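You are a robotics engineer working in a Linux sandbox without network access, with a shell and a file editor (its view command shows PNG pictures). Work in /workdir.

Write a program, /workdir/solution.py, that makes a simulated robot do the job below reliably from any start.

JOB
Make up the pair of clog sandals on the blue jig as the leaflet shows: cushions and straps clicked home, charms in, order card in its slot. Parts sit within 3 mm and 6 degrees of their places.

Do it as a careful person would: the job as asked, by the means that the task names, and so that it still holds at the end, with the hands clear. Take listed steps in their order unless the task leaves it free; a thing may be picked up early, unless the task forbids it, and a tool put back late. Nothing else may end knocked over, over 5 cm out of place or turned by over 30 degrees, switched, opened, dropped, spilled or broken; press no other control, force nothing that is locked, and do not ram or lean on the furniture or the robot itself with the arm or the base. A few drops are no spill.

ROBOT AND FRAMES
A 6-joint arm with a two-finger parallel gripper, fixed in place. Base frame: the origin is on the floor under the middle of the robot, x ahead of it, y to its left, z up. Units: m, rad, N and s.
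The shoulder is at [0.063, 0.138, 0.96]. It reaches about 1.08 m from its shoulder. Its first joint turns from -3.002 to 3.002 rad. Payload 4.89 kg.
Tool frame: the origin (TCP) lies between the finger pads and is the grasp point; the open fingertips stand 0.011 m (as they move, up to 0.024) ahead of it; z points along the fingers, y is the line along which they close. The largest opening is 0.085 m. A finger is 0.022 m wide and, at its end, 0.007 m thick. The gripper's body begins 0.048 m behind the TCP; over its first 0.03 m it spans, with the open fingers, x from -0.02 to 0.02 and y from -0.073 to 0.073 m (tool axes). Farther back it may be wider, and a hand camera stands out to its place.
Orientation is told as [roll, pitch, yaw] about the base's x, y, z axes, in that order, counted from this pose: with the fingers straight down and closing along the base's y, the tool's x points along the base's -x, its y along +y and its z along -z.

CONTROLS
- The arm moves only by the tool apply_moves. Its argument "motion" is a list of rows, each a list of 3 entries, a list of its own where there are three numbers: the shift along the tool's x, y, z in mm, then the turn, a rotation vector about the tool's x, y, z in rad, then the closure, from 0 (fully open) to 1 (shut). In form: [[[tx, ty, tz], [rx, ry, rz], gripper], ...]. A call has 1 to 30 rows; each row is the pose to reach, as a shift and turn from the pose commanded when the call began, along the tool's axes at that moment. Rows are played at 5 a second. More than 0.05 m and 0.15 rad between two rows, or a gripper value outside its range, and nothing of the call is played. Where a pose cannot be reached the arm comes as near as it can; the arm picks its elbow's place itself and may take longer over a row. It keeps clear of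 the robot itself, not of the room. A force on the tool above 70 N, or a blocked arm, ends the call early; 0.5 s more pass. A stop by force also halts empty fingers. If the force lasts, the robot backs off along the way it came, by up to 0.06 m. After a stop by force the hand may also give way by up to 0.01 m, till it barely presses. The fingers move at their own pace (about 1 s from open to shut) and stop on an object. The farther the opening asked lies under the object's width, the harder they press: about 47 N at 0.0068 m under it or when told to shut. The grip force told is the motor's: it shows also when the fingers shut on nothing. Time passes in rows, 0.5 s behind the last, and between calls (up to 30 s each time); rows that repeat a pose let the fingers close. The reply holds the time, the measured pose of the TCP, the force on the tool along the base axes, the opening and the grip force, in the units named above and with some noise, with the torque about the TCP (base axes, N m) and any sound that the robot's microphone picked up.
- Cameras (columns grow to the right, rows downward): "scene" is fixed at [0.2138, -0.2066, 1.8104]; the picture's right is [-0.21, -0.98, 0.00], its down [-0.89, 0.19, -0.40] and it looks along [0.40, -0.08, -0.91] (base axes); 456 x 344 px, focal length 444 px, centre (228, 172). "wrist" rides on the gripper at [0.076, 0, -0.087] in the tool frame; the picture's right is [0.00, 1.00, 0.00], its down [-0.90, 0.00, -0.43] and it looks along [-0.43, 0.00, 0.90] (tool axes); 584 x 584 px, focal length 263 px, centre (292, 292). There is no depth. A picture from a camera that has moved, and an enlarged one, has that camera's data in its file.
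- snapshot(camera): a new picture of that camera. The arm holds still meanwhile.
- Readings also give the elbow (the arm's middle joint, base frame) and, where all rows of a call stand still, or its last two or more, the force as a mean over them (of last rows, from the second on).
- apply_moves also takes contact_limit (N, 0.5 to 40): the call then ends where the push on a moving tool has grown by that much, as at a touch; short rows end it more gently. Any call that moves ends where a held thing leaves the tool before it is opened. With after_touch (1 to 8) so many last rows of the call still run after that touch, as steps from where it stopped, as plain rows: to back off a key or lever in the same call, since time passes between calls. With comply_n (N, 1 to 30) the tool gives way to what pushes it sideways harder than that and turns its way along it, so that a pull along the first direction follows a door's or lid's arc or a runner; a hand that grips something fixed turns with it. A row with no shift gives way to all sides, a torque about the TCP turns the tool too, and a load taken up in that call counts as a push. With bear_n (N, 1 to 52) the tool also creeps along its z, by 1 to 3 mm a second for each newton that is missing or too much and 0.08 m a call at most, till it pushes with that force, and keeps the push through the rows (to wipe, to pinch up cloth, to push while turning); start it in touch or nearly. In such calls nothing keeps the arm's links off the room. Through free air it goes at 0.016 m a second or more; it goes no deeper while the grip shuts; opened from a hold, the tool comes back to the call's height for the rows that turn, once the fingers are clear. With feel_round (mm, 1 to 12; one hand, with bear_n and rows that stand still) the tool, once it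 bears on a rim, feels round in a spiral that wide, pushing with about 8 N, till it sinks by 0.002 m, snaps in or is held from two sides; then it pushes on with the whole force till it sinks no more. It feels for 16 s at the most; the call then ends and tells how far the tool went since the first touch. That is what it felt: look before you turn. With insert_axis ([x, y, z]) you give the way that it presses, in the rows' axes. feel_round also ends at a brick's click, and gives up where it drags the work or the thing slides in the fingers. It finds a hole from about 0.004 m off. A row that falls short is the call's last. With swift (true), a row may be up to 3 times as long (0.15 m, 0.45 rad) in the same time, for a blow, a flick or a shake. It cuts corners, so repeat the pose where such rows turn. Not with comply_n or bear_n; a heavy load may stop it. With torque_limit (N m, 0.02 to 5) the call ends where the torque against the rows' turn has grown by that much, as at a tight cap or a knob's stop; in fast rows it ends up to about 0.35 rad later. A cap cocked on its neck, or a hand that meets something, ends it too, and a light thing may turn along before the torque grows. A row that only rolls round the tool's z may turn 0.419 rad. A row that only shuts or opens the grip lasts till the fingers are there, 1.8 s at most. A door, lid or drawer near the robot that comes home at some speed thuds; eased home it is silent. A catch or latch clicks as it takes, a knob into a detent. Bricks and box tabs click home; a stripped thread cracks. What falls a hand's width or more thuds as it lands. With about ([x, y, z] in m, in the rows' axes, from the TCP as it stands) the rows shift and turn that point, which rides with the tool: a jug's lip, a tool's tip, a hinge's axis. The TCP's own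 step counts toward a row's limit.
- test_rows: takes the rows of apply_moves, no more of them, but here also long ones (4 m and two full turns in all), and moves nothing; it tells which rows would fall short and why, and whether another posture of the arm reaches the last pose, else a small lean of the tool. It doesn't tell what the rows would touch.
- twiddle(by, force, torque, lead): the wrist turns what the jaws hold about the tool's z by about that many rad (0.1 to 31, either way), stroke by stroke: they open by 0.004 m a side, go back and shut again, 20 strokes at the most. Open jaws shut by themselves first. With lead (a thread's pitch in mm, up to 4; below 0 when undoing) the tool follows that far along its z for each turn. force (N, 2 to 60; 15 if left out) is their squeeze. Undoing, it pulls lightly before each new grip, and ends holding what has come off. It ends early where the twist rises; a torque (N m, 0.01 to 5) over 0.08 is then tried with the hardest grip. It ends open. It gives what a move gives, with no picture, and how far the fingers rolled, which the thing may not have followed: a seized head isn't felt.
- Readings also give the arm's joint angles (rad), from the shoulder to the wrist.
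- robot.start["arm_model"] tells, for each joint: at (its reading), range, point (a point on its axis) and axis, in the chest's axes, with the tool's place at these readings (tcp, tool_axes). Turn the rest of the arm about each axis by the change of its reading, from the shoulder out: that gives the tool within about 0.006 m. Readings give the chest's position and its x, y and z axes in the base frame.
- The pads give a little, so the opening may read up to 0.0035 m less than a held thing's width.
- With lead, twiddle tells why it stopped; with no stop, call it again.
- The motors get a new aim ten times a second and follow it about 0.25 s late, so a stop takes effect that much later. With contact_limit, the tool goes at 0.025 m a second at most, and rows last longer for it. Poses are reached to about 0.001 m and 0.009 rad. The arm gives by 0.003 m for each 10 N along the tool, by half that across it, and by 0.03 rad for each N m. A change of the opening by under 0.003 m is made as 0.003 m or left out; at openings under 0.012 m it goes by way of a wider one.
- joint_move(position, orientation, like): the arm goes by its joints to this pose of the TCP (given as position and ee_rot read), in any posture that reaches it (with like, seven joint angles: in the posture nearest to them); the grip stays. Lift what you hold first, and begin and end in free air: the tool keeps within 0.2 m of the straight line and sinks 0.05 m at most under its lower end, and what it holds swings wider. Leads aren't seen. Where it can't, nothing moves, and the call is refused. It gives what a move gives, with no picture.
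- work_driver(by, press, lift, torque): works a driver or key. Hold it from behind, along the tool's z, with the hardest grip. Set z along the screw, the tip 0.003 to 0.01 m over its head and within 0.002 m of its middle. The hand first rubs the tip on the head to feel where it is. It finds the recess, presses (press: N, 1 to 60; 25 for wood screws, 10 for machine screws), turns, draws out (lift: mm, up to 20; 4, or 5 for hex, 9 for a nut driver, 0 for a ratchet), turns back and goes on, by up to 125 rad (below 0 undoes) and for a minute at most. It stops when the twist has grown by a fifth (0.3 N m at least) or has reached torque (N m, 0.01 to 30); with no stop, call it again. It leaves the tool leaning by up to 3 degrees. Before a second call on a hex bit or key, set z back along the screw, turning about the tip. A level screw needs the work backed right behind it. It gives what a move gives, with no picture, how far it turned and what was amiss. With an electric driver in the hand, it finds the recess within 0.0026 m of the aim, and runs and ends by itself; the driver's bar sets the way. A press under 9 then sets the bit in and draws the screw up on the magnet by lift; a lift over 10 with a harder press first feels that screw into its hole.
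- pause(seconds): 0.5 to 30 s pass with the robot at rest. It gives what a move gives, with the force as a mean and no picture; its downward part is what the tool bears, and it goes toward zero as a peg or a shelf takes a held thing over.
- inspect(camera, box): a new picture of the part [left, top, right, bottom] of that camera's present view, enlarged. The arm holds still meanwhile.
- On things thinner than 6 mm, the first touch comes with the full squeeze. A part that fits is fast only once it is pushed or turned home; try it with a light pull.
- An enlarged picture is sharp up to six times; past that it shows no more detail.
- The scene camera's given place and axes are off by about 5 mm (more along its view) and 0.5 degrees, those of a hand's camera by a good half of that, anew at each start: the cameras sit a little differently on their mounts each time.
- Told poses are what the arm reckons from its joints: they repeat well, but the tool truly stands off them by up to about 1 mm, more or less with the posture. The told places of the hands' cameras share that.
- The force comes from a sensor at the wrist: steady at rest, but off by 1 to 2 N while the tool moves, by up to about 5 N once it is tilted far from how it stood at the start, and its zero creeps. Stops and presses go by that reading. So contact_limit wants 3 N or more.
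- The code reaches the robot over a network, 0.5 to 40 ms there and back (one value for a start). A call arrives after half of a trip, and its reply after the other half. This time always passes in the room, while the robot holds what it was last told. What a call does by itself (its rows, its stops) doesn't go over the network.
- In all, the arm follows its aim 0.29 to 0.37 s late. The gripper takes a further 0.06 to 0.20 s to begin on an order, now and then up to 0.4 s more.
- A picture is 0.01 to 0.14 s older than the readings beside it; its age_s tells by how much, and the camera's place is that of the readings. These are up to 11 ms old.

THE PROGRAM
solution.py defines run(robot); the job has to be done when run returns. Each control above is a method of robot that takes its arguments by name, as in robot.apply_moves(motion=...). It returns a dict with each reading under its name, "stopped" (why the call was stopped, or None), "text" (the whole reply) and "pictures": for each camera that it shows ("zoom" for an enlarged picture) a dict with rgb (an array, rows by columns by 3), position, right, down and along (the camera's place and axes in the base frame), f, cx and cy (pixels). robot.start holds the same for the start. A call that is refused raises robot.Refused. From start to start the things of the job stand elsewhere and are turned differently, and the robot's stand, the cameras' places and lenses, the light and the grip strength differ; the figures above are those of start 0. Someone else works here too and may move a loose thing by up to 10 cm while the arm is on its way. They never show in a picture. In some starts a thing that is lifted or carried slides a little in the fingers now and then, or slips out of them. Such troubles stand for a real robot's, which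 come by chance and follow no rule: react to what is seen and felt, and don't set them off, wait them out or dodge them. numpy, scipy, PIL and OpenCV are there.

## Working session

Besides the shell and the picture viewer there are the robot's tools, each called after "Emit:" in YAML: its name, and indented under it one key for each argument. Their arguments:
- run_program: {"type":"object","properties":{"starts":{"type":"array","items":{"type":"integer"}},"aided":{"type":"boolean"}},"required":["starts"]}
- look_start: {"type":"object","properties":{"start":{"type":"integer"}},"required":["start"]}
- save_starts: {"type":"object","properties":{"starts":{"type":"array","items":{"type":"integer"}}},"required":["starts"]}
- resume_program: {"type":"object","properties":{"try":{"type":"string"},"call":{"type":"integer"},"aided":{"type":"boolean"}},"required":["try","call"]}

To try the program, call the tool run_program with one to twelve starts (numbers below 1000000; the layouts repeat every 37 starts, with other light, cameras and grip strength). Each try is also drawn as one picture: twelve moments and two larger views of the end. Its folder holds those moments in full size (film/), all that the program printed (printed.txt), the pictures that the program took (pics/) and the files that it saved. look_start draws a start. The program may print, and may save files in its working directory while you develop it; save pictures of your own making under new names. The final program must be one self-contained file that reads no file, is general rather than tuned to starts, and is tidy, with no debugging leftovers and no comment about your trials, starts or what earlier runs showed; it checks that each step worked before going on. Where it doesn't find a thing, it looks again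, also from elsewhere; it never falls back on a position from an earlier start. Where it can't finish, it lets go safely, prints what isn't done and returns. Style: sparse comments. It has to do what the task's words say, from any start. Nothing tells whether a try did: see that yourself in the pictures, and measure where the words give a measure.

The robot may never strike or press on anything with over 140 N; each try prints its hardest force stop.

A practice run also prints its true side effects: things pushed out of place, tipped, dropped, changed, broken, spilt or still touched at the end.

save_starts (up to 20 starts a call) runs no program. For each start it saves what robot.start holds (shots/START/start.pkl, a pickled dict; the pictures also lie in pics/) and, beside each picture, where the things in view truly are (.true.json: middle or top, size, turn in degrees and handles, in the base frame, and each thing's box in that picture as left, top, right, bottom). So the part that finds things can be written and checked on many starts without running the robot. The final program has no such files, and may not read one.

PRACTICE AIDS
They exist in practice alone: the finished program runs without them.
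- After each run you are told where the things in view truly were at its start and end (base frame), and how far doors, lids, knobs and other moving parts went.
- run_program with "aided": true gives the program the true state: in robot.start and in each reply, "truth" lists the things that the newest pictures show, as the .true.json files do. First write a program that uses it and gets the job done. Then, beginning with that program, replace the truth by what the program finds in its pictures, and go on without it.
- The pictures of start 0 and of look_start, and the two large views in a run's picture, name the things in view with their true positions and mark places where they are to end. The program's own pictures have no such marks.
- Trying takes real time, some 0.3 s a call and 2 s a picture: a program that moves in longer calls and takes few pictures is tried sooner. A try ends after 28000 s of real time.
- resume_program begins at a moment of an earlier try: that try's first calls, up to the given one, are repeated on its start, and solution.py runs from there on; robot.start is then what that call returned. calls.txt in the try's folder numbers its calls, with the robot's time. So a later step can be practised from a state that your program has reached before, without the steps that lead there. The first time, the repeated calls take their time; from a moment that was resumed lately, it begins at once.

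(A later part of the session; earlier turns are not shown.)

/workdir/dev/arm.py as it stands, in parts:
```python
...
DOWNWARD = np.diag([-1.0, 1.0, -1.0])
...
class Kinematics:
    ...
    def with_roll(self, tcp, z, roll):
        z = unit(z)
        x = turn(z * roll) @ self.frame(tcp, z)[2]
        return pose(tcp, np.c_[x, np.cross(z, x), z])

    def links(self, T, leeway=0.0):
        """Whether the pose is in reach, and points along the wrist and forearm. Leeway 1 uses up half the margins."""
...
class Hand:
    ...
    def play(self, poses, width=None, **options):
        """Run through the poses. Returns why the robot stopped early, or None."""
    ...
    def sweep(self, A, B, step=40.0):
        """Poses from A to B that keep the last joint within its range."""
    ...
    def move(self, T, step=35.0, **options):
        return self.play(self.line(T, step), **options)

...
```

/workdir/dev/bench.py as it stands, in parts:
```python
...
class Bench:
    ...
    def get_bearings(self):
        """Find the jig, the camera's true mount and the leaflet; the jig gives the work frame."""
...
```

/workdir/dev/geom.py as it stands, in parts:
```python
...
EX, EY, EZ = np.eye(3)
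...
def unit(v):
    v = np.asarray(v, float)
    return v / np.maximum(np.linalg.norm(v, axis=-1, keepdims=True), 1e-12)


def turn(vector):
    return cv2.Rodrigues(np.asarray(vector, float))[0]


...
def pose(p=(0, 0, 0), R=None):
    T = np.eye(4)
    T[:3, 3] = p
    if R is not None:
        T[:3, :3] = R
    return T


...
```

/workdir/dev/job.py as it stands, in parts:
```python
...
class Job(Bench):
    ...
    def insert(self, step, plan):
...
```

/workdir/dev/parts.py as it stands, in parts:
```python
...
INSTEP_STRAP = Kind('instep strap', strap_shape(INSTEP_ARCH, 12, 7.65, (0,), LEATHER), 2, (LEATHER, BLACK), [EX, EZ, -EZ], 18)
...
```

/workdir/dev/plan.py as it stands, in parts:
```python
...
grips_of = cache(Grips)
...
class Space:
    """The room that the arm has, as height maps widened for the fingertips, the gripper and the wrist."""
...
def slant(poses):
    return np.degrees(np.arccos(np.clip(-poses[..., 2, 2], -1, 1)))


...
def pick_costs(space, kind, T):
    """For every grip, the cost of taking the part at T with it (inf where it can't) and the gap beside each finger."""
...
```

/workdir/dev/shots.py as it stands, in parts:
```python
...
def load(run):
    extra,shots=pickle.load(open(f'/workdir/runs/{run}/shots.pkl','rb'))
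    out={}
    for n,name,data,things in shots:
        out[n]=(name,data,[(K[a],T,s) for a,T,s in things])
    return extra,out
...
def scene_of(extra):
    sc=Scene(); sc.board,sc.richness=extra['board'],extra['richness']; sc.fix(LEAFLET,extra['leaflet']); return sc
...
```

```bash
cd /workdir && grep "plan\|==" runs/018_start15/log.txt | cut -c1-200 | head -30; cat > tmp/dbg1.py <<'E'
import sys; sys.path.insert(0,'/workdir/dev')
from shots import *
import arm as A
run=sys.argv[1]
e,S=load(run)
sc=scene_of(e)
class K0(Kinematics):
    def __init__(s,e): s.shoulder=e['shoulder']; s.left=e['base'][:3,1]; s.shunned=[]
arm=K0(e)
print(e['shoulder'])
kind=INSTEP_STRAP
T=pose([-94.3,-299,12],turn(-EY*np.pi/2))
sp=Space(sc,arm,[])
costs,gaps=pick_costs(sp,kind,T)
g=grips_of(kind)
ok=np.isfinite(costs)
for w in np.unique(g.widths):
    k=ok&(g.widths==w)
    print(w,(g.widths==w).sum(),k.sum(),np.unique(np.round(slant(T@g.poses[k]))), np.unique(np.round(slant(g.poses[k]))))
E
OMP_NUM_THREADS=1 python3 tmp/dbg1.py 018_start15
```

```text
c35 == left heel tip 1
c39 plan direct cost 0.11 w 30.00 gap 6.00 short 0.00 slants 7.47 7.50 place [-98.5 56.3 15.0]r[0.0 0.0 0.0]
c57 == right heel tip 1
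c61 plan direct cost 0.07 w 30.00 gap 6.00 short 0.00 slants 0.03 0.00 place [-98.0 -56.9 15.0]r[0.0 0.0 0.1]
c90 == left heel 1
c94 plan direct cost 0.41 w 54.80 gap 6.00 short 0.00 slants 0.01 0.00 place [-97.9 56.4 23.0]r[0.0 0.0 -0.1]
c109 == right heel 1
c113 plan direct cost 0.43 w 54.80 gap 6.00 short 0.00 slants 0.04 0.00 place [-98.1 -55.9 23.0]r[0.0 -0.0 -0.0]
c130 == left sole 1
c134 plan direct cost 0.01 w 56.50 gap 6.00 short 0.00 slants 0.11 0.00 place [-98.0 56.6 15.0]r[0.0 -0.0 0.1]
c147 == right sole 1
c151 plan direct cost 0.01 w 56.50 gap 6.00 short 0.00 slants 0.03 0.00 place [-98.5 -55.9 15.0]r[0.0 -0.0 0.1]
c168 == left cushion 1
c172 plan direct cost 1.02 w 50.40 gap 6.00 short 0.00 slants 0.05 0.00 place [-98.2 56.6 55.0]r[0.0 0.0 -0.0]
c197 == right cushion 1
c201 plan direct cost 0.77 w 41.80 gap 6.00 short 0.00 slants 5.04 0.00 place [-98.6 -55.6 55.0]r[0.0 0.0 0.1]
c226 == left toe strap 1
c230 plan direct cost 0.03 w 30.00 gap 6.00 short 0.00 slants 0.15 0.00 place [63.0 53.4 27.0]r[0.0 0.0 -0.1]
c264 == right toe strap 1
c268 plan direct cost 1.58 w 82.00 gap 6.00 short 0.00 slants 30.13 37.50 place [62.2 -52.0 27.0]r[0.0 0.0 0.1]
c293 == left instep strap 1
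c297 plan staged cost 0.68 w 82.00 gap 6.00 short 0.00 slants 0.16 0.00 place [-94.3 -299.0 12.0]r[0.0 -90.0 0.0]
c308 == left instep strap 2
c313 plan staged cost 0.69 w 82.00 gap 6.00 short 0.00 slants 0.28 0.00 place [-94.3 -299.0 12.0]r[0.0 -90.0 -0.0]
c323 == left instep strap 3
c327 plan staged cost 0.67 w 82.00 gap 6.00 short 0.00 slants 0.02 0.00 place [-94.3 -299.0 12.0]r[-0.0 -90.0 0.0]
c337 == left instep strap 4
c341 plan staged cost 0.68 w 82.00 gap 6.00 short 0.00 slants 0.04 0.00 place [-94.3 -299.0 12.0]r[0.0 -90.0 -0.0]
c351 == left instep strap 5
c355 plan staged cost 0.69 w 82.00 gap 6.00 short 0.00 slants 0.24 0.00 place [-94.3 -299.0 12.0]r[0.0 -90.0 0.0]
[-512.32255655 -153.21646757  211.91425033]
3.0 2340 476 [ 0.  7.  8. 15. 23. 30. 38.] [90.]
24.0 5848 0 [] []
59.2 540 76 [ 0.  7.  8. 15. 23. 30. 38. 45. 52. 60. 68.] [ 75.  82.  90.  97. 105. 113. 120. 128. 135. 142. 150. 158.]
82.0 6556 610 [ 0.  7.  8. 15. 23. 30. 38. 45. 52. 60. 68.] [ 82.  90.  97. 105. 113. 120. 128. 135. 142. 150. 158.]
```

```bash
cd /workdir && grep -B2 -A75 "== right toe strap 1$" runs/018_start16/log.txt | grep -v "   shot" | cut -c1-170 | head -64; grep "refit\|==\|AUDIT" runs/018_start16/log.txt | grep -v shot | head -40 | cut -c1-150;  grep "AUDIT" runs/018_start16/log.txt | head -10
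```

```text
c245    press [0.0 -0.5 0.6] [-1.6 0.4 29.8] 0
c246    press [-0.1 -0.1 -0.5] [-0.9 -0.9 32.0] 1
c247 == right toe strap 1
c251 examined toe strap 0.83 [-0.1 -406.8 15.9]r[1.8 -89.9 1.4] tilt 89.95 moved [0.5 -0.2 0.9]
c251 plan direct cost 2.17 w 82.00 gap 6.00 short 0.00 slants 37.45 52.50 place [62.5 -51.9 27.0]r[0.0 0.0 0.2]
c253 hover 0.92 [0.1 -0.1 -0.2] [-0.1 -0.3 0.1]
c255 gripped 81.50 of 82.00 force 50.20 [-1.1 0.7 1.7] None [-0.6 0.2 0.6]
c258 in hand 0.83 0.83 [-0.2 0.1 0.3] [0.1 0.3 0.0]
c259 refit right sole 0.17 0.36 [-0.2 -0.2] -0.03 -> [-98.6 -56.3] 0.21
c263    landed 2 [0.1 0.2 0.0] [-0.0 -0.3 -0.3]
c264    lowered [0.1 0.4 9.8] short 0 [-0.3 -0.0 0.4] stopped in row 4: the force on the tool changed by as much a
c265    lowered [0.1 0.4 9.8] short 0 [-0.5 0.1 0.4] stopped in row 5: the force on the tool changed by as much a
c268 in hand 0.76 0.76 [-0.1 -0.1 0.1] [0.1 -0.1 0.1]
c269 refit right sole 0.16 0.35 [-0.2 -0.1] -0.04 -> [-98.5 -56.2] 0.19
c272    landed 1 [0.1 0.2 0.3] [-0.1 0.1 -0.2]
c273    lowered [0.0 0.2 9.4] short 0 [0.2 0.2 0.1] stopped in row 5: the force on the tool changed by as much a
c274    lowered [0.0 0.2 9.4] short 0 [-0.3 0.3 0.4] stopped in row 4: the force on the tool changed by as much a
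c275    felt None
c275    lowered [0.1 -3.1 9.3] short 0 [-0.2 0.1 6.9] 
c278 in hand 0.83 0.83 [0.0 0.0 -0.0] [0.0 -0.1 -0.0]
c279 refit right sole 0.18 0.36 [0.0 -0.1] 0.01 -> [-98.3 -56.2] 0.25
c282    landed 1 [-0.2 -0.0 -1.1] [-0.2 -0.0 0.4]
c283    lowered [-0.0 0.3 9.8] short 0 [0.3 0.0 0.2] stopped in row 4: the force on the tool changed by as much a
c284    lowered [0.1 0.3 9.8] short 0 [0.0 -0.1 0.6] stopped in row 4: the force on the tool changed by as much a
c285    felt None
c285    lowered [3.0 0.1 9.3] short 0 [-0.4 -0.0 7.0] 
c288 in hand 0.79 0.79 [-0.0 0.0 -0.0] [-0.1 -0.1 -0.0]
c289 refit right sole 0.15 0.35 [-0.1 -0.2] -0.02 -> [-98.4 -56.3] 0.22
c294    landed 3 [0.3 -0.2 -0.3] [-0.0 -0.0 -0.1]
c295    lowered [-0.1 -0.0 9.3] short 0 [-0.1 0.1 -0.0] stopped in row 5: the force on the tool changed by as much a
c296    lowered [-0.0 -0.1 9.3] short 0 [0.4 0.2 0.4] stopped in row 5: the force on the tool changed by as much a
c297    felt None
c297    lowered [0.6 -3.0 9.2] short 0 [-0.1 0.1 7.0] 
c298 TROUBLE the toe strap does not go in
c302 in hand 0.83 0.83 [0.2 -0.0 0.0] [0.0 0.3 0.0]
c303 set down [0.5 -0.2 -0.0]
c310 missing []
c310 == right toe strap 3
c314 examined toe strap 0.84 [-0.1 -406.8 15.9]r[1.7 -90.0 1.6] tilt 89.99 moved [-0.7 0.3 0.3]
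c314 plan direct cost 2.17 w 82.00 gap 6.00 short 0.00 slants 37.49 52.50 place [62.5 -51.9 27.0]r[0.0 0.0 0.2]
c316 hover 0.94 [0.2 0.1 -0.2] [0.0 -0.3 -0.0]
c318 gripped 81.50 of 82.00 force 51.30 [-0.8 0.2 2.1] None [-0.4 0.1 0.9]
c321 in hand 0.83 0.83 [-0.3 0.0 0.5] [-0.1 0.3 -0.1]
c322 refit right sole 0.17 0.36 [0.0 -0.2] 0.00 -> [-98.3 -56.3] 0.24
c324    landed 0 [-0.1 -0.0 -0.4] [-0.0 -0.2 -0.0]
c325    lowered [0.1 -0.0 9.9] short 0 [-0.4 0.1 0.4] stopped in row 4: the force on the tool changed by as much a
c326    lowered [-0.0 -0.1 9.8] short 0 [-0.1 0.1 0.5] stopped in row 5: the force on the tool changed by as much a
c329 in hand 0.79 0.79 [-0.1 0.0 0.2] [0.0 -0.1 -0.0]
c330 refit right sole 0.16 0.35 [0.1 -0.2] -0.03 -> [-98.2 -56.3] 0.21
c333    landed 1 [-0.2 -0.2 -0.3] [-0.1 -0.1 0.2]
c334    lowered [-0.2 -0.2 9.5] short 0 [0.3 0.1 0.2] stopped in row 5: the force on the tool changed by as much a
c335    lowered [-0.2 -0.2 9.5] short 0 [0.6 0.3 0.5] stopped in row 5: the force on the tool changed by as much a
c336    felt None
c336    lowered [0.1 -3.2 9.4] short 0 [-0.1 0.2 7.0] 
c339 in hand 0.82 0.82 [0.1 -0.0 0.0] [0.0 0.1 0.0]
c340 refit right sole 0.18 0.35 [0.0 -0.1] -0.03 -> [-98.3 -56.2] 0.21
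c343    landed 1 [-0.1 0.3 -1.1] [-0.2 -0.1 0.0]
c344    lowered [-0.2 0.5 9.7] short 0 [-0.1 0.1 0.2] stopped in row 4: the force on the tool changed by as much a
c35 == left heel tip 1
c49 refit jig 0.61 0.29 [0.1 -0.4] 0.07 -> [0.1 -0.4] 0.07
c55 refit heel tip 0.80 0.95 [-0.1 0.6] -0.19 -> [-98.6 56.4] -0.12
c55 == right heel tip 1
c70 refit jig 0.72 0.21 [0.5 0.6] 0.05 -> [0.6 0.2] 0.12
c80 refit jig 0.74 0.19 [-0.1 -0.0] 0.01 -> [0.5 0.2] 0.12
c88 refit heel tip 0.88 0.95 [-0.1 0.7] -0.06 -> [-98.1 -55.6] 0.06
c88 == left heel 1
c101 refit heel tip 0.81 0.34 [-0.1 0.2] -0.02 -> [-98.7 56.5] -0.13
c108 refit heel 0.85 0.91 [-0.1 0.4] 0.34 -> [-98.8 56.9] 0.21
c109 refit heel tip 0.87 0.41 [-0.0 -0.0] -0.11 -> [-98.7 56.5] -0.25
c109 == right heel 1
c121 refit heel tip 0.76 0.34 [-0.1 -0.4] -0.01 -> [-98.1 -56.0] 0.05
c129 refit heel 0.86 0.91 [-0.0 0.6] 0.39 -> [-98.2 -55.5] 0.44
c130 refit heel tip 0.84 0.42 [-0.0 0.3] -0.12 -> [-98.1 -55.7] -0.07
c130 == left sole 1
c147 refit left sole 0.78 0.94 [-0.1 -0.4] 0.02 -> [-98.7 56.1] 0.14
c147 == right sole 1
c166 refit right sole 0.76 0.96 [-0.2 0.1] 0.12 -> [-98.3 -55.6] 0.25
c166 == left cushion 1
c178 refit left sole 0.74 0.12 [-0.0 -0.0] 0.04 -> [-98.8 56.1] 0.19
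c185 refit cushion 0.80 1.00 [-0.0 0.9] 0.05 -> [-98.8 57.0] 0.24
c192 == right cushion 1
c204 refit right sole 0.72 0.22 [-0.0 -0.4] -0.01 -> [-98.3 -56.1] 0.24
c210 refit cushion 0.73 1.00 [0.0 -0.3] -0.27 -> [-98.3 -56.4] -0.03
c218 == left toe strap 1
c231 refit left sole 0.99 0.03 [-0.0 -0.0] -0.00 -> [-98.8 56.0] 0.18
c237 refit toe strap 0.83 0.69 [1.0 -0.0] 0.24 -> [63.1 53.0] -179.59
c247 == right toe strap 1
c259 refit right sole 0.17 0.36 [-0.2 -0.2] -0.03 -> [-98.6 -56.3] 0.21
c269 refit right sole 0.16 0.35 [-0.2 -0.1] -0.04 -> [-98.5 -56.2] 0.19
c279 refit right sole 0.18 0.36 [0.0 -0.1] 0.01 -> [-98.3 -56.2] 0.25
c289 refit right sole 0.15 0.35 [-0.1 -0.2] -0.02 -> [-98.4 -56.3] 0.22
c310 == right toe strap 3
c322 refit right sole 0.17 0.36 [0.0 -0.2] 0.00 -> [-98.3 -56.3] 0.24
c330 refit right sole 0.16 0.35 [0.1 -0.2] -0.03 -> [-98.2 -56.3] 0.21
c340 refit right sole 0.18 0.35 [0.0 -0.1] -0.03 -> [-98.3 -56.2] 0.21
c350 refit right sole 0.17 0.36 [0.1 -0.2] -0.01 -> [-98.2 -56.3] 0.23
c370 == right toe strap 5
c382 refit right sole 0.16 0.35 [-0.1 -0.1] -0.04 -> [-98.4 -56.2] 0.20
c874 AUDIT left heel tip [0.2 0.1 -0.8] yaw 0.02 tilt 0
c874 AUDIT right heel tip [0.1 -0.5 -0.8] yaw 2.02 tilt 0
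c874 AUDIT left heel [0.2 0.1 -0.3] yaw 0.02 tilt 0
c874 AUDIT right heel [-0.6 0.2 -0.3] yaw 4.02 tilt 0
c874 AUDIT left sole [-0.3 1.1 -0.3] yaw 0.02 tilt 0
c874 AUDIT right sole [-0.3 5.5 -0.3] yaw 5.02 tilt 0
c874 AUDIT left cushion [0.2 0.1 0.2] yaw 180.02 tilt 0
c874 AUDIT right cushion [0.2 -0.5 0.2] yaw 182.02 tilt 0
c874 AUDIT left toe strap [-0.1 -0.0 -0.0] yaw 180.02 tilt 0
c874 AUDIT right toe strap [-0.1 105.6 -0.0] yaw 180.02 tilt 0
```

```bash
cd /workdir && grep -A45 "== right cushion 1$" runs/018_start16/log.txt | cut -c1-170 | grep -v "^c2[5-9]"; sed -n '/^c205 /,/^c247 /p' runs/018_start16/text.txt | grep apply_moves | sed 's/time_s[^|]*|//; s/moment[^|]*|//; s/ee_rot[^|]*|//' | cut -c1-260; ls runs/018_start16 runs/018_start16/film
```

```text
c192 == right cushion 1
c196    shot 39 examine cushion 0.66
c196 examined cushion 0.66 [-134.3 -419.4 0.1]r[-0.0 0.0 64.5] tilt 0.02 moved [0.7 0.7 0.1]
c196 plan direct cost 0.60 w 41.80 gap 6.00 short 0.00 slants 0.02 0.00 place [-98.3 -55.6 55.0]r[0.0 0.0 0.2]
c198    shot 40 hover cushion 0.84
c198 hover 0.84 [0.3 -0.3 -0.0] [0.0 -0.0 -0.6]
c200 gripped 39.30 of 41.80 force 15.60 [-0.1 -0.1 0.5] None [0.4 -0.1 -0.2]
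c203 in hand 0.74 0.74 [-0.6 0.0 0.6] [-0.1 0.1 -0.1]
c203    shot 41 in hand cushion 0.74
c204 refit right sole 0.72 0.22 [-0.0 -0.4] -0.01 -> [-98.3 -56.1] 0.24
c204    shot 42 refit right sole 0.72
c206    landed 0 [-0.0 -0.2 0.1] [0.2 0.1 -0.1]
c207    lowered [0.2 -0.3 0.2] short 0 [0.5 -0.1 0.2] stopped in row 6: the force on the tool changed by as much a
c210 refit cushion 0.73 1.00 [0.0 -0.3] -0.27 -> [-98.3 -56.4] -0.03
c210    shot 43 refit cushion 0.73
c213    touch 1.10
c214    press [0.2 -0.1 0.9] [-0.5 -0.4 7.1] 0
c215    press [0.8 -0.3 0.5] [-1.8 -0.0 14.4] 0
c216    press [0.9 -0.3 0.3] [-2.3 0.1 21.8] 0
c217    press [0.5 -0.2 -0.7] [-1.7 0.1 24.1] 1
c218 == left toe strap 1
c222    shot 44 examine toe strap 0.74
c222 examined toe strap 0.74 [156.6 236.4 15.7]r[53.8 -77.9 53.4] tilt 90.10 moved [0.3 0.4 0.7]
c222 plan direct cost 2.83 w 82.00 gap 6.00 short 0.00 slants 60.10 30.00 place [62.0 53.1 27.0]r[-0.0 0.0 -179.8]
c225    shot 45 hover toe strap 0.90
c225 hover 0.90 [0.5 -0.0 -0.1] [0.1 -0.1 0.1]
c227 gripped 81.50 of 82.00 force 50.00 [0.0 0.1 1.9] None [0.5 -1.1 3.6]
c230 in hand 0.88 0.88 [0.2 0.1 0.7] [-0.2 -0.3 0.1]
c230    shot 46 in hand toe strap 0.88
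c231 refit left sole 0.99 0.03 [-0.0 -0.0] -0.00 -> [-98.8 56.0] 0.18
c231    shot 47 refit left sole 0.99
c233    landed 0 [-0.1 0.0 -0.1] [0.3 -0.1 0.1]
c234    lowered [0.4 -0.1 1.0] short 0 [-0.5 0.2 1.0] stopped in row 9: the force on the tool changed by as much a
c237 refit toe strap 0.83 0.69 [1.0 -0.0] 0.24 -> [63.1 53.0] -179.59
c237    shot 48 refit toe strap 0.83
c240    touch 0.90
c241    press [0.4 -0.3 0.8] [-1.1 -0.1 5.9] 0
c242    press [0.6 -0.2 0.7] [-1.1 0.7 11.9] 0
c243    press [0.4 -0.3 0.6] [-1.4 -0.0 18.0] 0
c244    press [0.5 -0.2 0.5] [-2.7 -0.4 24.6] 0
c245    press [0.0 -0.5 0.6] [-1.6 0.4 29.8] 0
c246    press [-0.1 -0.1 -0.5] [-0.9 -0.9 32.0] 1
c247 == right toe strap 1
c205 apply_moves {'contact_limit': 5} 4  position: [0.4562, -0.3296, 0.8396] |  ft_force: [-0.1, -0.2, 0.3] |  grip_width: 0.0393 | grasp_force: 15.1 | 
c206 apply_moves {} 4  position: [0.4556, -0.3301, 0.836] |  ft_force: [0.0, -0.1, -0.1] |  grip_width: 0.0393 | grasp_force: 15.7 | 
c207 apply_moves {'contact_limit': 5} 6  position: [0.4557, -0.3302, 0.8286] |  ft_force: [0.3, -0.4, 0.2] |  grip_width: 0.0393 | grasp_force: 15.6 | stopped in row 6: the force on the tool changed by as much as was asked; the commanded pose now lies on the r
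c208 apply_moves {} 2  position: [0.4557, -0.3302, 0.8286] |  ft_force: [-0.2, -0.1, -0.1] | mean force: [-0.06, -0.17, -0.1] |  grip_width: 0.0465 | grasp_force: 0.0 | 
c209 apply_moves {} 4  position: [0.4556, -0.3302, 0.8679] |  ft_force: [-0.5, 0.2, -0.7] |  grip_width: 0.0465 | grasp_force: 0.1 | 
c211 apply_moves {} 12  position: [0.4557, -0.3304, 0.8592] |  ft_force: [-0.2, 0.0, -0.1] |  grip_width: 0.0 | grasp_force: 41.2 | 
c212 apply_moves {} 2  position: [0.4558, -0.3307, 0.8446] |  ft_force: [-0.1, 0.1, 0.1] |  grip_width: 0.0 | grasp_force: 41.9 | 
c213 apply_moves {'contact_limit': 4} 7  position: [0.4559, -0.3305, 0.8374] |  ft_force: [-0.1, -0.2, 1.0] |  grip_width: 0.0 | grasp_force: 41.8 | stopped in row 6: the force on the tool changed by as much as was asked; the commanded pose now lies on the row
c214 apply_moves {} 1  position: [0.456, -0.3307, 0.8372] |  ft_force: [-0.7, 0.2, 7.2] |  grip_width: 0.0 | grasp_force: 41.8 | 
c215 apply_moves {} 1  position: [0.4563, -0.3313, 0.8368] |  ft_force: [-1.4, 1.4, 14.5] |  grip_width: 0.0 | grasp_force: 41.5 | 
c216 apply_moves {} 1  position: [0.4564, -0.3314, 0.8366] |  ft_force: [-1.7, 1.8, 21.9] |  grip_width: 0.0 | grasp_force: 42.0 | 
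c217 apply_moves {} 1  position: [0.4561, -0.331, 0.8356] |  ft_force: [-1.2, 1.4, 24.2] |  grip_width: 0.0 | grasp_force: 41.7 | heard: snap
c218 apply_moves {} 6  position: [0.4554, -0.3293, 0.87] |  ft_force: [-0.4, -0.1, -0.9] |  grip_width: 0.0 | grasp_force: 42.1 | 
c219 apply_moves {} 11  position: [0.822, -0.3164, 0.8784] |  ft_force: [0.1, 0.0, -0.9] |  grip_width: 0.0853 | grasp_force: 0.1 | 
c221 apply_moves {} 10  position: [0.8565, -0.1924, 0.8165] |  ft_force: [-0.7, 0.2, 0.1] |  grip_width: 0.0853 | grasp_force: 0.0 | 
c223 apply_moves {} 30  position: [0.7972, -0.2951, 0.8484] |  ft_force: [0.8, 0.3, -0.9] |  grip_width: 0.0853 | grasp_force: 0.0 | 
c224 apply_moves {} 14  position: [0.7751, -0.3342, 0.7957] |  ft_force: [0.7, 0.4, -1.1] |  grip_width: 0.0853 | grasp_force: 0.1 | 
c226 apply_moves {'contact_limit': 6} 11  position: [0.811, -0.3206, 0.7768] |  ft_force: [0.7, 0.7, -1.7] |  grip_width: 0.0853 | grasp_force: 0.1 | the forearm leant on something, up to 22 N | 
c227 apply_moves {} 2  position: [0.8108, -0.3198, 0.7771] |  ft_force: [0.0, 1.0, 3.1] | mean force: [0.1, 0.05, 1.89] |  grip_width: 0.0815 | grasp_force: 50.0 | the forearm leant on something, up to 21 N | 
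c228 apply_moves {} 4  position: [0.8112, -0.3181, 0.7987] |  ft_force: [0.9, 0.5, -2.0] |  grip_width: 0.0815 | grasp_force: 50.4 | the forearm leant on something, up to 9 N | 
c229 apply_moves {} 28  position: [0.6371, -0.3569, 0.8436] |  ft_force: [-0.1, 0.5, -0.1] |  grip_width: 0.0815 | grasp_force: 50.5 | 
c232 apply_moves {'contact_limit': 5} 4  position: [0.6371, -0.3572, 0.8279] |  ft_force: [0.0, 0.7, 0.2] |  grip_width: 0.0815 | grasp_force: 50.6 | 
c233 apply_moves {} 4  position: [0.6371, -0.3572, 0.8247] |  ft_force: [-0.1, 0.5, -0.1] |  grip_width: 0.0815 | grasp_force: 50.1 | 
c234 apply_moves {'contact_limit': 5} 9  position: [0.6375, -0.3575, 0.8133] |  ft_force: [-0.2, 0.5, 1.0] |  grip_width: 0.0815 | grasp_force: 50.1 | stopped in row 9: the force on the tool changed by as much as was asked; the commanded pose now lies on the r
c235 apply_moves {} 2  position: [0.6375, -0.3575, 0.8133] |  ft_force: [-0.2, 0.8, 0.1] | mean force: [-0.21, 0.51, 0.23] |  grip_width: 0.0853 | grasp_force: 0.1 | 
c236 apply_moves {} 4  position: [0.6375, -0.3573, 0.8532] |  ft_force: [-0.3, 0.6, -1.0] |  grip_width: 0.0853 | grasp_force: 0.0 | 
c238 apply_moves {} 6  position: [0.6475, -0.3667, 0.8617] |  ft_force: [-0.4, 0.1, -0.9] |  grip_width: 0.0 | grasp_force: 42.0 | 
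c239 apply_moves {} 2  position: [0.6475, -0.3681, 0.8466] |  ft_force: [0.0, -0.2, 0.2] |  grip_width: 0.0 | grasp_force: 41.6 | 
c240 apply_moves {'contact_limit': 4} 7  position: [0.6474, -0.3677, 0.8396] |  ft_force: [-0.2, -0.3, 0.3] |  grip_width: 0.0 | grasp_force: 41.6 | stopped in row 6: the force on the tool changed by as much as was asked; the commanded pose now lies on the row
c241 apply_moves {} 1  position: [0.6475, -0.3678, 0.8395] |  ft_force: [-0.9, 0.5, 6.1] |  grip_width: 0.0 | grasp_force: 41.8 | 
c242 apply_moves {} 1  position: [0.6477, -0.3679, 0.8394] |  ft_force: [-0.3, 1.1, 12.1] |  grip_width: 0.0 | grasp_force: 41.4 | 
c243 apply_moves {} 1  position: [0.6475, -0.3678, 0.8393] |  ft_force: [-1.0, 0.8, 18.2] |  grip_width: 0.0 | grasp_force: 41.7 | 
c244 apply_moves {} 1  position: [0.6476, -0.3678, 0.8392] |  ft_force: [-2.2, 1.4, 24.8] |  grip_width: 0.0 | grasp_force: 42.1 | 
c245 apply_moves {} 1  position: [0.647, -0.3677, 0.8393] |  ft_force: [-0.8, 1.2, 30.0] |  grip_width: 0.0 | grasp_force: 41.6 | 
c246 apply_moves {} 1  position: [0.6472, -0.3673, 0.8382] |  ft_force: [-1.3, -0.2, 32.2] |  grip_width: 0.0 | grasp_force: 41.6 | heard: snap
c247 apply_moves {} 7  position: [0.6453, -0.3654, 0.8731] |  ft_force: [-0.1, -0.2, -0.7] |  grip_width: 0.0 | grasp_force: 41.4 | 
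runs/018_start16:
calls.txt
film
film.png
log.txt
pics
printed.txt
shots.pkl
solution.py
text.txt

runs/018_start16/film:
00_0s.png
01_73s.png
02_117s.png
03_193s.png
04_275s.png
05_427s.png
06_589s.png
07_870s.png
08_1017s.png
09_1258s.png
10_1482s.png
11_1817s.png
```

```bash
cd /workdir && cat runs/01[5678]_*/text.txt | tr '|' '\n' | sed 's/[-0-9.]\+/N/g; s/^ *//; s/ *$//' | grep -v "^cN\|^position\|^ee_rot\|^ft_force\|^moment\|^grip_width\|^grasp\|^time_s\|^mean force" | cut -c1-170 | sort | uniq -c | sort -rn | head -40; grep -n "leant\|struck\|hit " runs/01[5678]_*/text.txt | sed 's/time_s[^|]*|//; s/moment[^|]*|//; s/grip_width.*grasp_force[^|]*|//; s/ft_force[^|]*|//' | cut -c1-260
```

```text
   9605 
    986 stopped in row N: the force on the tool changed by as much as was asked; the commanded pose now lies on the row's line, as far along as the tool got
    489 stops so far: N, the hardest at N N
    289 hardest press of base, trunk or arm so far: N N
    135 heard: snap
    106 the tool went since the first touch: [N, N, N]
     66 stopped in row N: it sank and bears again, or is held from two sides; the commanded pose is now the measured one
     14 stopped in row N: the held thing left the tool; the commanded pose is now the measured one
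      6 the forearm leant on something, up to N N
      5 out of reach, approached as far as the arm can: row N (row N: the arm would meet the robot's body; short by N m and N rad)
      1 stopped in row N: the force on the tool passed its limit at N N (the readings are from after the stop); the commanded pose is now the measured one
runs/018_start14/text.txt:242:c242 apply_moves {'contact_limit': 6} 11  position: [0.915, -0.0649, 0.7699] | ee_rot: [0.007, 0.918, -2.43] |    the forearm leant on something, up to 33 N | hardest press of base, trunk or arm so far: 33 N
runs/018_start14/text.txt:243:c243 apply_moves {} 2  position: [0.9148, -0.0644, 0.7699] | ee_rot: [0.009, 0.918, -2.424] |  mean force: [0.69, -1.74, 3.36] |   the forearm leant on something, up to 33 N | hardest press of base, trunk or arm so far: 33 N
runs/018_start14/text.txt:244:c244 apply_moves {} 4  position: [0.9145, -0.0613, 0.7893] | ee_rot: [0.007, 0.916, -2.424] |    the forearm leant on something, up to 15 N | hardest press of base, trunk or arm so far: 33 N
runs/018_start16/text.txt:226:c226 apply_moves {'contact_limit': 6} 11  position: [0.811, -0.3206, 0.7768] | ee_rot: [0.0, 1.049, -2.726] |    the forearm leant on something, up to 22 N | 
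runs/018_start16/text.txt:227:c227 apply_moves {} 2  position: [0.8108, -0.3198, 0.7771] | ee_rot: [0.003, 1.051, -2.716] |  mean force: [0.1, 0.05, 1.89] |   the forearm leant on something, up to 21 N | 
runs/018_start16/text.txt:228:c228 apply_moves {} 4  position: [0.8112, -0.3181, 0.7987] | ee_rot: [-0.012, 1.049, -2.728] |    the forearm leant on something, up to 9 N | 
```

```bash
cd /workdir && cat > tmp/dbg2.py <<'E'
import sys; sys.path.insert(0,'/workdir/dev')
from shots import *
np.set_printoptions(precision=0,suppress=True)
for run,p,r in (('018_start16',[0.811, -0.3206, 0.7768],[0.0, 1.049, -2.726]),('018_start14',[0.915, -0.0649, 0.7699],[0.007, 0.918, -2.43])):
    e,S=load(run)
    class K0(Kinematics):
        def __init__(s,e): s.shoulder=e['shoulder']; s.left=e['base'][:3,1]; s.shunned=[]
    arm=K0(e)
    T=e['base']@pose(np.array(p)*1000,Rotation.from_euler('xyz',r).as_matrix()@DOWNWARD)
    print(run,'shoulder',e['shoulder'],'tcp',T[:3,3],'z',T[:3,2]*100,'x',T[:3,0]*100)
    print(arm.links(T)[1])
E
OMP_NUM_THREADS=1 python3 tmp/dbg2.py; grep -A12 "== left toe strap 1$" runs/018_start14/log.txt | cut -c1-150; python3 - <<'E'
import pickle,glob
p=sorted(glob.glob('/workdir/shots/*/start.pkl'))[0]
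s=pickle.load(open(p,'rb')); print(s['arm_model'])
E
ls runs/018_start14/film; sed -n '242p' runs/018_start14/text.txt | cut -c1-120;  sed -n '240,244p' runs/018_start14/calls.txt | cut -c1-200
```

```text
018_start16 shoulder [-612. -103.  212.] tcp [146. 202.  28.] z [ 31.  81. -50.] x [18. 46. 87.]
[[  92.   63.  114.]
 [  70.    6.  149.]
 [  87.    5.  159.]
 [ -17.    9.  100.]
 [ -39.   10.   87.]
 [ -22. -125.  100.]
 [ -23. -145.  100.]
 [ -66. -123.  164.]
 [-111. -121.  229.]]
018_start14 shoulder [-662. -202.  213.] tcp [-12. 356.  23.] z [  7.  79. -61.] x [ 4. 61. 79.]
[[ -23.  220.  127.]
 [ -27.  165.  170.]
 [ -11.  171.  179.]
 [-110.  135.  122.]
 [-131.  128.  110.]
 [ -66.    9.  122.]
 [ -59.  -10.  122.]
 [-114.   -8.  181.]
 [-163.  -26.  240.]]
c235 == left toe strap 1
c239    shot 45 examine toe strap 0.72
c239 examined toe strap 0.72 [-12.4 387.4 15.1]r[66.2 -71.2 66.2] tilt 89.94 moved [0.2 -0.1 0.1]
c239 plan staged cost 2.11 w 82.00 gap 6.00 short 0.00 slants 52.44 37.50 place [-121.0 -349.0 0.0]r[0.0 0.0 60.0]
c241    shot 46 hover toe strap 0.89
c241 hover 0.89 [0.2 0.4 0.0] [0.1 0.1 -0.0]
c243 gripped 81.60 of 82.00 force 50.80 [1.7 -0.7 3.4] None [2.4 -1.8 5.4]
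c246 in hand 0.89 0.89 [1.0 0.1 0.9] [-0.2 -0.1 0.1]
c246    shot 47 in hand toe strap 0.89
c247 set down [0.3 0.7 1.1]
c249 == left toe strap 2
c253    shot 48 examine toe strap 0.79
c253 examined toe strap 0.79 [-25.5 -265.4 16.0]r[72.5 -67.3 72.6] tilt 90.06 moved [0.0 0.7 1.0]
{'at': [-0.02339, 0.19059, 0.0, 1.62543, 1.81619, 1.57132, -0.02269], 'range': [[-2.96706, 2.96706], [-1.65806, 1.95477], [0.0, 0.0], [0.03491, 2.86234], [-1.15192, 4.76475], [-2.96706, 2.96706], [-3.05433, 3.05433]], 'point': [[0.06, 0.0, 0.0], [0.0632, 0.138, 0.0], [0.0632, 0.138, 0.0], [0.1407, 0.0051, 0.4173], [0.5209, -0.0038, 0.3221], [0.5238, 0.1232, 0.3221], [0.6238, 0.1208, 0.2221]], 'axis': [[0.0, 0.0, 1.0], [0.0234, 0.9997, 0.0], [0.0, 0.0, 0.0], [0.0234, 0.9997, 0.0], [-0.0234, -0.9997, 0.0], [-0.9997, 0.0234, -0.0001], [0.0001, -0.0005, -1.0]], 'slides': [False, False, False, False, False, False, False], 'tcp': [0.6238, 0.1208, 0.0801], 'tool_axes': [[-1.0, 0.0007, -0.0001], [0.0007, 1.0, -0.0005], [0.0001, -0.0005, -1.0]]}
00_0s.png
01_41s.png
02_100s.png
03_136s.png
04_192s.png
05_277s.png
06_392s.png
07_545s.png
08_752s.png
09_886s.png
10_1044s.png
11_1166s.png
c242 apply_moves {'contact_limit': 6} 11 time_s: 434.4 | position: [0.915, -0.0649, 0.7699] | ee_rot: [0.007, 0.918, -2.
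240 431.4 s apply_moves
241 431.4 s inspect
242 434.4 s apply_moves
243 436.5 s apply_moves
244 438.1 s apply_moves
```

```bash
cd /workdir && python3 -c "
from PIL import Image
import glob
f=sorted(glob.glob('runs/018_start14/film/*.png'))
ims=[Image.open(f[i]).convert('RGB') for i in (5,6)]
print(ims[0].size)
w,h=ims[0].size
o=Image.new('RGB',(2*w,h))
for i,m in enumerate(ims): o.paste(m,(i*w,0))
o.save('tmp/a.png')"; grep -n "passed its limit" -B4 -A3 runs/018_start18/text.txt | sed 's/time_s[^|]*|//; s/moment[^|]*|//' | cut -c1-330
```

```text
(640, 400)
246-c246 apply_moves {} 30  position: [0.9052, -0.1517, 0.8472] | ee_rot: [-0.005, 1.18, -1.759] | ft_force: [1.7, -2.5, -0.9] |  grip_width: 0.0852 | grasp_force: 0.0 | 
247-c247 apply_moves {} 3  position: [0.9048, -0.1515, 0.7825] | ee_rot: [0.0, 1.182, -1.754] | ft_force: [2.1, -2.5, -0.6] |  grip_width: 0.0852 | grasp_force: 0.0 | 
248-c248 inspect {'camera': 'wrist', 'box': [207, 217, 387, 397]} 0 3.24 times; it has an f, cx and cy of its own
249-c249 apply_moves {'contact_limit': 6} 11  position: [0.9122, -0.1116, 0.7651] | ee_rot: [-0.015, 1.171, -1.768] | ft_force: [1.8, -3.5, 1.6] |  grip_width: 0.0852 | grasp_force: 0.0 | 
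250:c250 apply_moves {} 2  position: [0.9125, -0.1108, 0.7651] | ee_rot: [-0.01, 1.164, -1.771] | ft_force: [0.4, -1.5, 1.1] | mean force: [-0.38, -2.33, 4.17] |  grip_width: 0.0816 | grasp_force: 46.6 | stops so far: 1, the hardest at 102 N | stopped in row 2: the force on the tool passed its limit at 102 N (the readings are fr
251-c251 apply_moves {} 4  position: [0.9126, -0.1109, 0.7898] | ee_rot: [-0.016, 1.17, -1.777] | ft_force: [1.3, -2.6, -1.9] |  grip_width: 0.0816 | grasp_force: 45.9 | stops so far: 1, the hardest at 102 N
252-c252 apply_moves {} 20  position: [0.7167, -0.2966, 0.8351] | ee_rot: [0.009, -0.407, -0.784] | ft_force: [-0.8, -0.8, -0.6] |  grip_width: 0.0816 | grasp_force: 46.8 | stops so far: 1, the hardest at 102 N
253-c253 inspect {'camera': 'wrist', 'box': [168, 221, 432, 485]} 0 2.21 times; it has an f, cx and cy of its own
```

View /workdir/tmp/a.png

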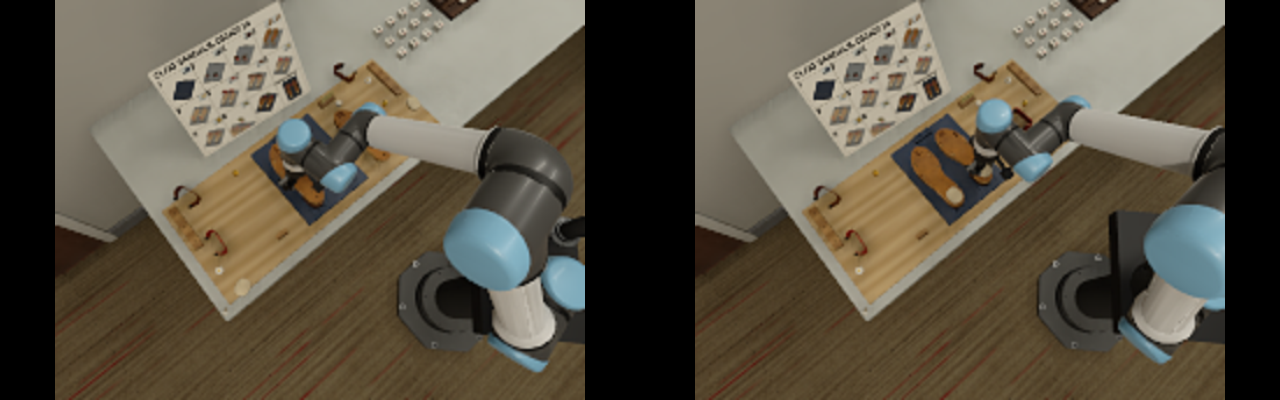

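```bash
cd /workdir && grep -A22 "== left toe strap 1$" runs/018_start18/log.txt | cut -c1-170; python3 dev/shots.py 018_start18:$(grep -A8 "== left toe strap 1$" runs/018_start18/log.txt | grep -o "shot [0-9]*" | cut -d' ' -f2 | head -3 | paste -sd,) -s 400 -c 4; grep -h gripped runs/01[78]_*/log.txt | grep "of 82" | sed 's/.*force//' | awk '{print $0}' | sort -k4 | head -0; cat > dev/ex5.py <<'E'
def run(robot):
    job = Job(robot)
    job.get_bearings()
    hand = job.hand
    sh = hand.arm.shoulder
    for n, (spot, which) in enumerate((((-20, 60), 5), ((-20, -60), 3))):
        z = unit([0.45, 0.85 * (1 if n == 0 else -1), -0.17])
        tcp = np.array([100., 0, 330])
        for _ in range(8):
            T = hand.arm.with_roll(tcp, z, 0)
            T = max((hand.arm.with_roll(tcp, z, r) for r in np.linspace(-2.9, 2.9, 30)), key=lambda T: T[2, 0])
            ok, links = hand.arm.links(T)
            tcp = tcp + np.r_[np.subtract(spot, links[which, :2]), 130 - links[which, 2]]
        print(ok, T.round(2), links.round())
        up = pose(120 * EZ) @ T
        print(hand.play(hand.sweep(hand.aim, up) + [up]))
        print(hand.move(T, 20))
        for k in range(60):
            s = hand.move(pose(-1.5 * EZ) @ hand.aim)
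            if s or 'leant' in hand.reply['text']:
                print(s, hand.reply['text'])
                print(hand.arm.links(hand.T)[1].round())
                break
        robot.snapshot(camera='scene')
        hand.move(pose(150 * EZ) @ hand.aim, 20)
        H = hand.arm.with_roll(np.array([0, 0, 300.]), -EZ, 0)
        hand.play(hand.sweep(hand.aim, H) + [H])
E
python3 dev/build.py ex5.py 2>&1 | tail -1; cat dev/build.py
```

```text
c241 == left toe strap 1
c245    shot 48 examine toe strap 0.78
c245 examined toe strap 0.78 [52.0 345.9 16.2]r[93.7 -49.2 93.6] tilt 89.92 moved [-0.2 -0.1 1.0]
c245 plan direct cost 2.35 w 82.00 gap 6.00 short 0.00 slants 67.42 22.50 place [62.5 53.2 27.0]r[0.0 0.0 -179.8]
c248    shot 49 hover toe strap 0.90
c248 hover 0.90 [-0.1 0.1 -0.1] [0.2 0.1 -0.0]
c250 gripped 81.60 of 82.00 force 46.60 [1.4 -1.9 4.2] None [0.5 0.2 0.2]
c253 in hand 0.90 0.90 [1.1 0.0 0.9] [-0.5 0.1 -0.0]
c253    shot 50 in hand toe strap 0.90
c254 refit left sole 0.68 0.04 [0.0 0.4] 0.04 -> [-98.3 56.5] 0.27
c254    shot 51 refit left sole 0.68
c258    landed 2 [-0.2 -0.1 -0.0] [-0.1 -0.0 0.1]
c259    lowered [-0.4 -0.1 10.2] short 0 [0.5 -1.2 0.3] stopped in row 5: the force on the tool changed by as much a
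c260    lowered [-0.4 -0.1 10.2] short 0 [0.6 -1.7 1.2] stopped in row 5: the force on the tool changed by as much a
c263 in hand 0.90 0.90 [0.0 -0.0 -0.0] [-0.1 0.1 -0.0]
c263    shot 52 in hand toe strap 0.90
c264 refit left sole 0.64 0.03 [0.0 0.3] 0.03 -> [-98.3 56.8] 0.30
c264    shot 53 refit left sole 0.64
c266    landed 0 [-0.2 0.2 0.2] [0.0 0.1 -0.1]
c267    lowered [-0.3 0.3 10.3] short 0 [0.3 -1.0 0.5] stopped in row 5: the force on the tool changed by as much a
c268    lowered [0.4 0.7 10.0] short 0 [0.1 -0.6 0.6] stopped in row 5: the force on the tool changed by as much a
c269    felt stopped in row 3: it sank and bears again, or is held from two sides; the commanded pose is now the measured one
c269    lowered [3.2 -1.3 1.4] short 0 [0.3 -0.8 7.1] stopped in row 3: it sank and bears again, or is held from t
2113 lines
import sys,re,os
os.chdir('/workdir/dev')
final='--final' in sys.argv; extra=[a for a in sys.argv[1:] if a!='--final']
mods=[m for m in['geom','models','parts','vision','scene','arm','plan','survey','bench','job'] if os.path.exists(m+'.py')]
head=open('head.py').read() if os.path.exists('head.py') else ''
body=[]
for f in [m+'.py' for m in mods]+([] if final else ['dbg.py'])+extra:
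    s=open(f).read()
    s=re.sub(r'^from (geom|models|parts|scene|vision|arm|plan|survey|bench|job) import \*\n','',s,flags=re.M)
    if head and f[:-3] in mods: s=re.sub(r'^(import|from) .*\n','',s,flags=re.M)
    if final: s=re.sub(r'^.*#dbg\n','',s,flags=re.M)
    body.append(s.strip('\n'))
open('/workdir/solution.py','w').write(head+'\n\n\n'.join(body)+'\n')
compile(open('/workdir/solution.py').read(),'solution.py','exec')
print(sum(1 for _ in open('/workdir/solution.py')),'lines')
```

View /workdir/tmp/a.png

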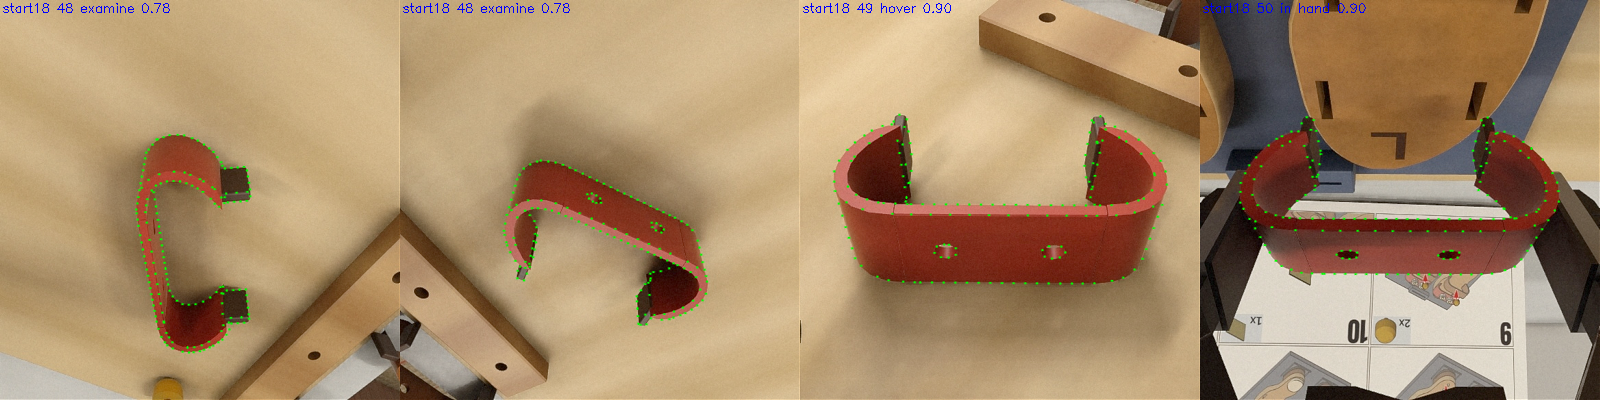

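```bash
cd /workdir && sed -i "s/for run,p,r in (/for run,p,r in (('018_start18',[0.9122, -0.1116, 0.7651],[-0.015, 1.171, -1.768]),/" tmp/dbg2.py && OMP_NUM_THREADS=1 python3 tmp/dbg2.py | head -10; grep "^c24[4-9] \|^c25[0-2] " runs/018_start18/text.txt | cut -c1-600 | tail -5
```

```text
018_start18 shoulder [-613. -202.  212.] tcp [ 70. 321.  18.] z [-52.  76. -39.] x [-22.  32.  92.]
[[159. 190.  85.]
 [196. 137. 112.]
 [211. 141.  99.]
 [121. 119. 176.]
 [103. 114. 192.]
 [154. -11. 176.]
 [158. -31. 176.]
 [ 81. -29. 200.]
 [  9. -47. 224.]]
c248 inspect {'camera': 'wrist', 'box': [207, 217, 387, 397]} 0 3.24 times; it has an f, cx and cy of its own
c249 apply_moves {'contact_limit': 6} 11 time_s: 455.7 | position: [0.9122, -0.1116, 0.7651] | ee_rot: [-0.015, 1.171, -1.768] | ft_force: [1.8, -3.5, 1.6] | moment: [-0.25, -0.03, 0.31] | grip_width: 0.0852 | grasp_force: 0.0 | 
c250 apply_moves {} 2 time_s: 457.5 | position: [0.9125, -0.1108, 0.7651] | ee_rot: [-0.01, 1.164, -1.771] | ft_force: [0.4, -1.5, 1.1] | mean force: [-0.38, -2.33, 4.17] | moment: [-0.23, -0.01, 0.15] | grip_width: 0.0816 | grasp_force: 46.6 | stops so far: 1, the hardest at 102 N | stopped in row 2: the force on the tool passed its limit at 102 N (the readings are from after the stop); the commanded pose is now the measured one
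c251 apply_moves {} 4 time_s: 459.1 | position: [0.9126, -0.1109, 0.7898] | ee_rot: [-0.016, 1.17, -1.777] | ft_force: [1.3, -2.6, -1.9] | moment: [0.18, -0.02, 0.26] | grip_width: 0.0816 | grasp_force: 45.9 | stops so far: 1, the hardest at 102 N
c252 apply_moves {} 20 time_s: 463.8 | position: [0.7167, -0.2966, 0.8351] | ee_rot: [0.009, -0.407, -0.784] | ft_force: [-0.8, -0.8, -0.6] | moment: [0.1, -0.13, 0.12] | grip_width: 0.0816 | grasp_force: 46.8 | stops so far: 1, the hardest at 102 N
```

Emit:
run_program:
  starts: [0]
  aided: true

```text
start 0: the program ran to its end; ended at 136 s after 113 calls; force stops 0; side effects: none; picture: runs/019_start0/film.png
truly, at the start (base frame, m): pinned heel tip middle [0.769, 0.044, 0.771], turned -27.0 degrees; clog heel middle [0.812, -0.041, 0.757], turned 130.0 degrees; left clog sole middle [0.757, -0.127, 0.769], turned -45.0 degrees; daisy charm middle [0.904, 0.01, 0.759], turned -153.0 degrees; daisy charm middle [0.853, -0.11, 0.759], turned -14.0 degrees; stud charm middle [0.839, 0.106, 0.759], turned -138.0 degrees; pinned heel tip middle [0.329, -0.414, 0.771], turned -45.0 degrees; clog heel middle [0.392, -0.477, 0.757], turned -45.0 degrees; right clog sole middle [0.484, -0.414, 0.769], turned -45.0 degrees; daisy charm middle [0.29, -0.506, 0.759], turned 131.0 degrees; daisy charm middle [0.571, -0.593, 0.759], turned 121.0 degrees; stud charm middle [0.321, -0.633, 0.749], turned -23.0 degrees; order card middle [0.598, -0.535, 0.774], turned -135.0 degrees; heel cushion middle [0.882, 0.093, 0.752], turned 134.0 degrees; heel cushion middle [0.334, -0.551, 0.753], turned 161.0 degrees; toe strap middle [0.942, -0.119, 0.764], turned -125.0 degrees
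truly, at the end (base frame, m): pinned heel tip middle [0.769, 0.044, 0.771], turned -27.0 degrees; clog heel middle [0.812, -0.041, 0.757], turned 130.0 degrees; left clog sole middle [0.757, -0.127, 0.769], turned -45.0 degrees; daisy charm middle [0.904, 0.01, 0.759], turned -153.0 degrees; daisy charm middle [0.853, -0.11, 0.759], turned -14.0 degrees; stud charm middle [0.839, 0.106, 0.759], turned -138.0 degrees; pinned heel tip middle [0.329, -0.414, 0.771], turned -45.0 degrees; clog heel middle [0.392, -0.477, 0.757], turned -45.0 degrees; right clog sole middle [0.484, -0.414, 0.769], turned -45.0 degrees; daisy charm middle [0.29, -0.506, 0.759], turned 131.0 degrees; daisy charm middle [0.571, -0.593, 0.759], turned 121.0 degrees; stud charm middle [0.321, -0.633, 0.749], turned -23.0 degrees; order card middle [0.598, -0.535, 0.774], turned -135.0 degrees; heel cushion middle [0.882, 0.093, 0.752], turned 134.0 degrees; heel cushion middle [0.334, -0.551, 0.753], turned 161.0 degrees; toe strap middle [0.942, -0.119, 0.764], turned -125.0 degrees
True [[-1.0000e-02  8.9000e-01  4.6000e-01  5.7210e+01]
 [ 2.0000e-01 -4.5000e-01  8.7000e-01  4.0199e+02]
 [ 9.8000e-01  1.0000e-01 -1.7000e-01  1.8544e+02]
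 [ 0.0000e+00  0.0000e+00  0.0000e+00  1.0000e+00]] [[ -22.  252.  215.]
 [ -54.  191.  228.]
 [ -50.  193.  247.]
 [ -74.  182.  130.]
 [ -79.  180.  106.]
 [ -20.   60.  130.]
 [ -12.   42.  130.]
 [ -70.   38.  186.]
 [-120.   16.  242.]]
None
None
None time_s: 57.1
position: [0.9617, -0.0452, 0.9017]
ee_rot: [0.536, 1.367, -2.298]
ft_force: [-0.1, 0.1, 1.2]
moment: [0.05, 0.15, -0.09]
grip_width: 0.0852
grasp_force: 0.0
joint angles: [-0.367, 1.14, 0.0, 1.267, 3.756, 0.918, 2.899]
elbow: [0.423, -0.1322, 1.1371]
joints allow a turn about the tool's z of: [0.175, -5.934]
the forearm leant on something, up to 6 N
chest position: [-0.0001, -0.0, 0.96]
chest axes: [[1.0, 0.0, 0.0002], [0.0, 1.0, 0.0], [-0.0002, 0.0, 1.0]]
[[ -23.  253.  183.]
 [ -55.  192.  195.]
 [ -51.  194.  215.]
 [ -75.  183.   98.]
 [ -80.  181.   73.]
 [ -20.   61.   98.]
 [ -12.   43.   98.]
 [ -68.   40.  156.]
 [-116.   18.  214.]]
True [[ 1.6000e-01 -8.7000e-01  4.6000e-01  1.2774e+02]
 [-1.1000e-01 -4.8000e-01 -8.7000e-01 -2.7007e+02]
 [ 9.8000e-01  9.0000e-02 -1.7000e-01  1.8108e+02]
 [ 0.0000e+00  0.0000e+00  0.0000e+00  1.0000e+00]] [[  48. -120.  211.]
 [  16.  -59.  223.]
 [  23.  -59.  242.]
 [ -20.  -60.  130.]
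 [ -29.  -60.  107.]
 [ -18. -194.  130.]
 [ -18. -214.  130.]
 [ -65. -195.  192.]
 [-113. -195.  255.]]
the arm fell short
the arm fell short
```

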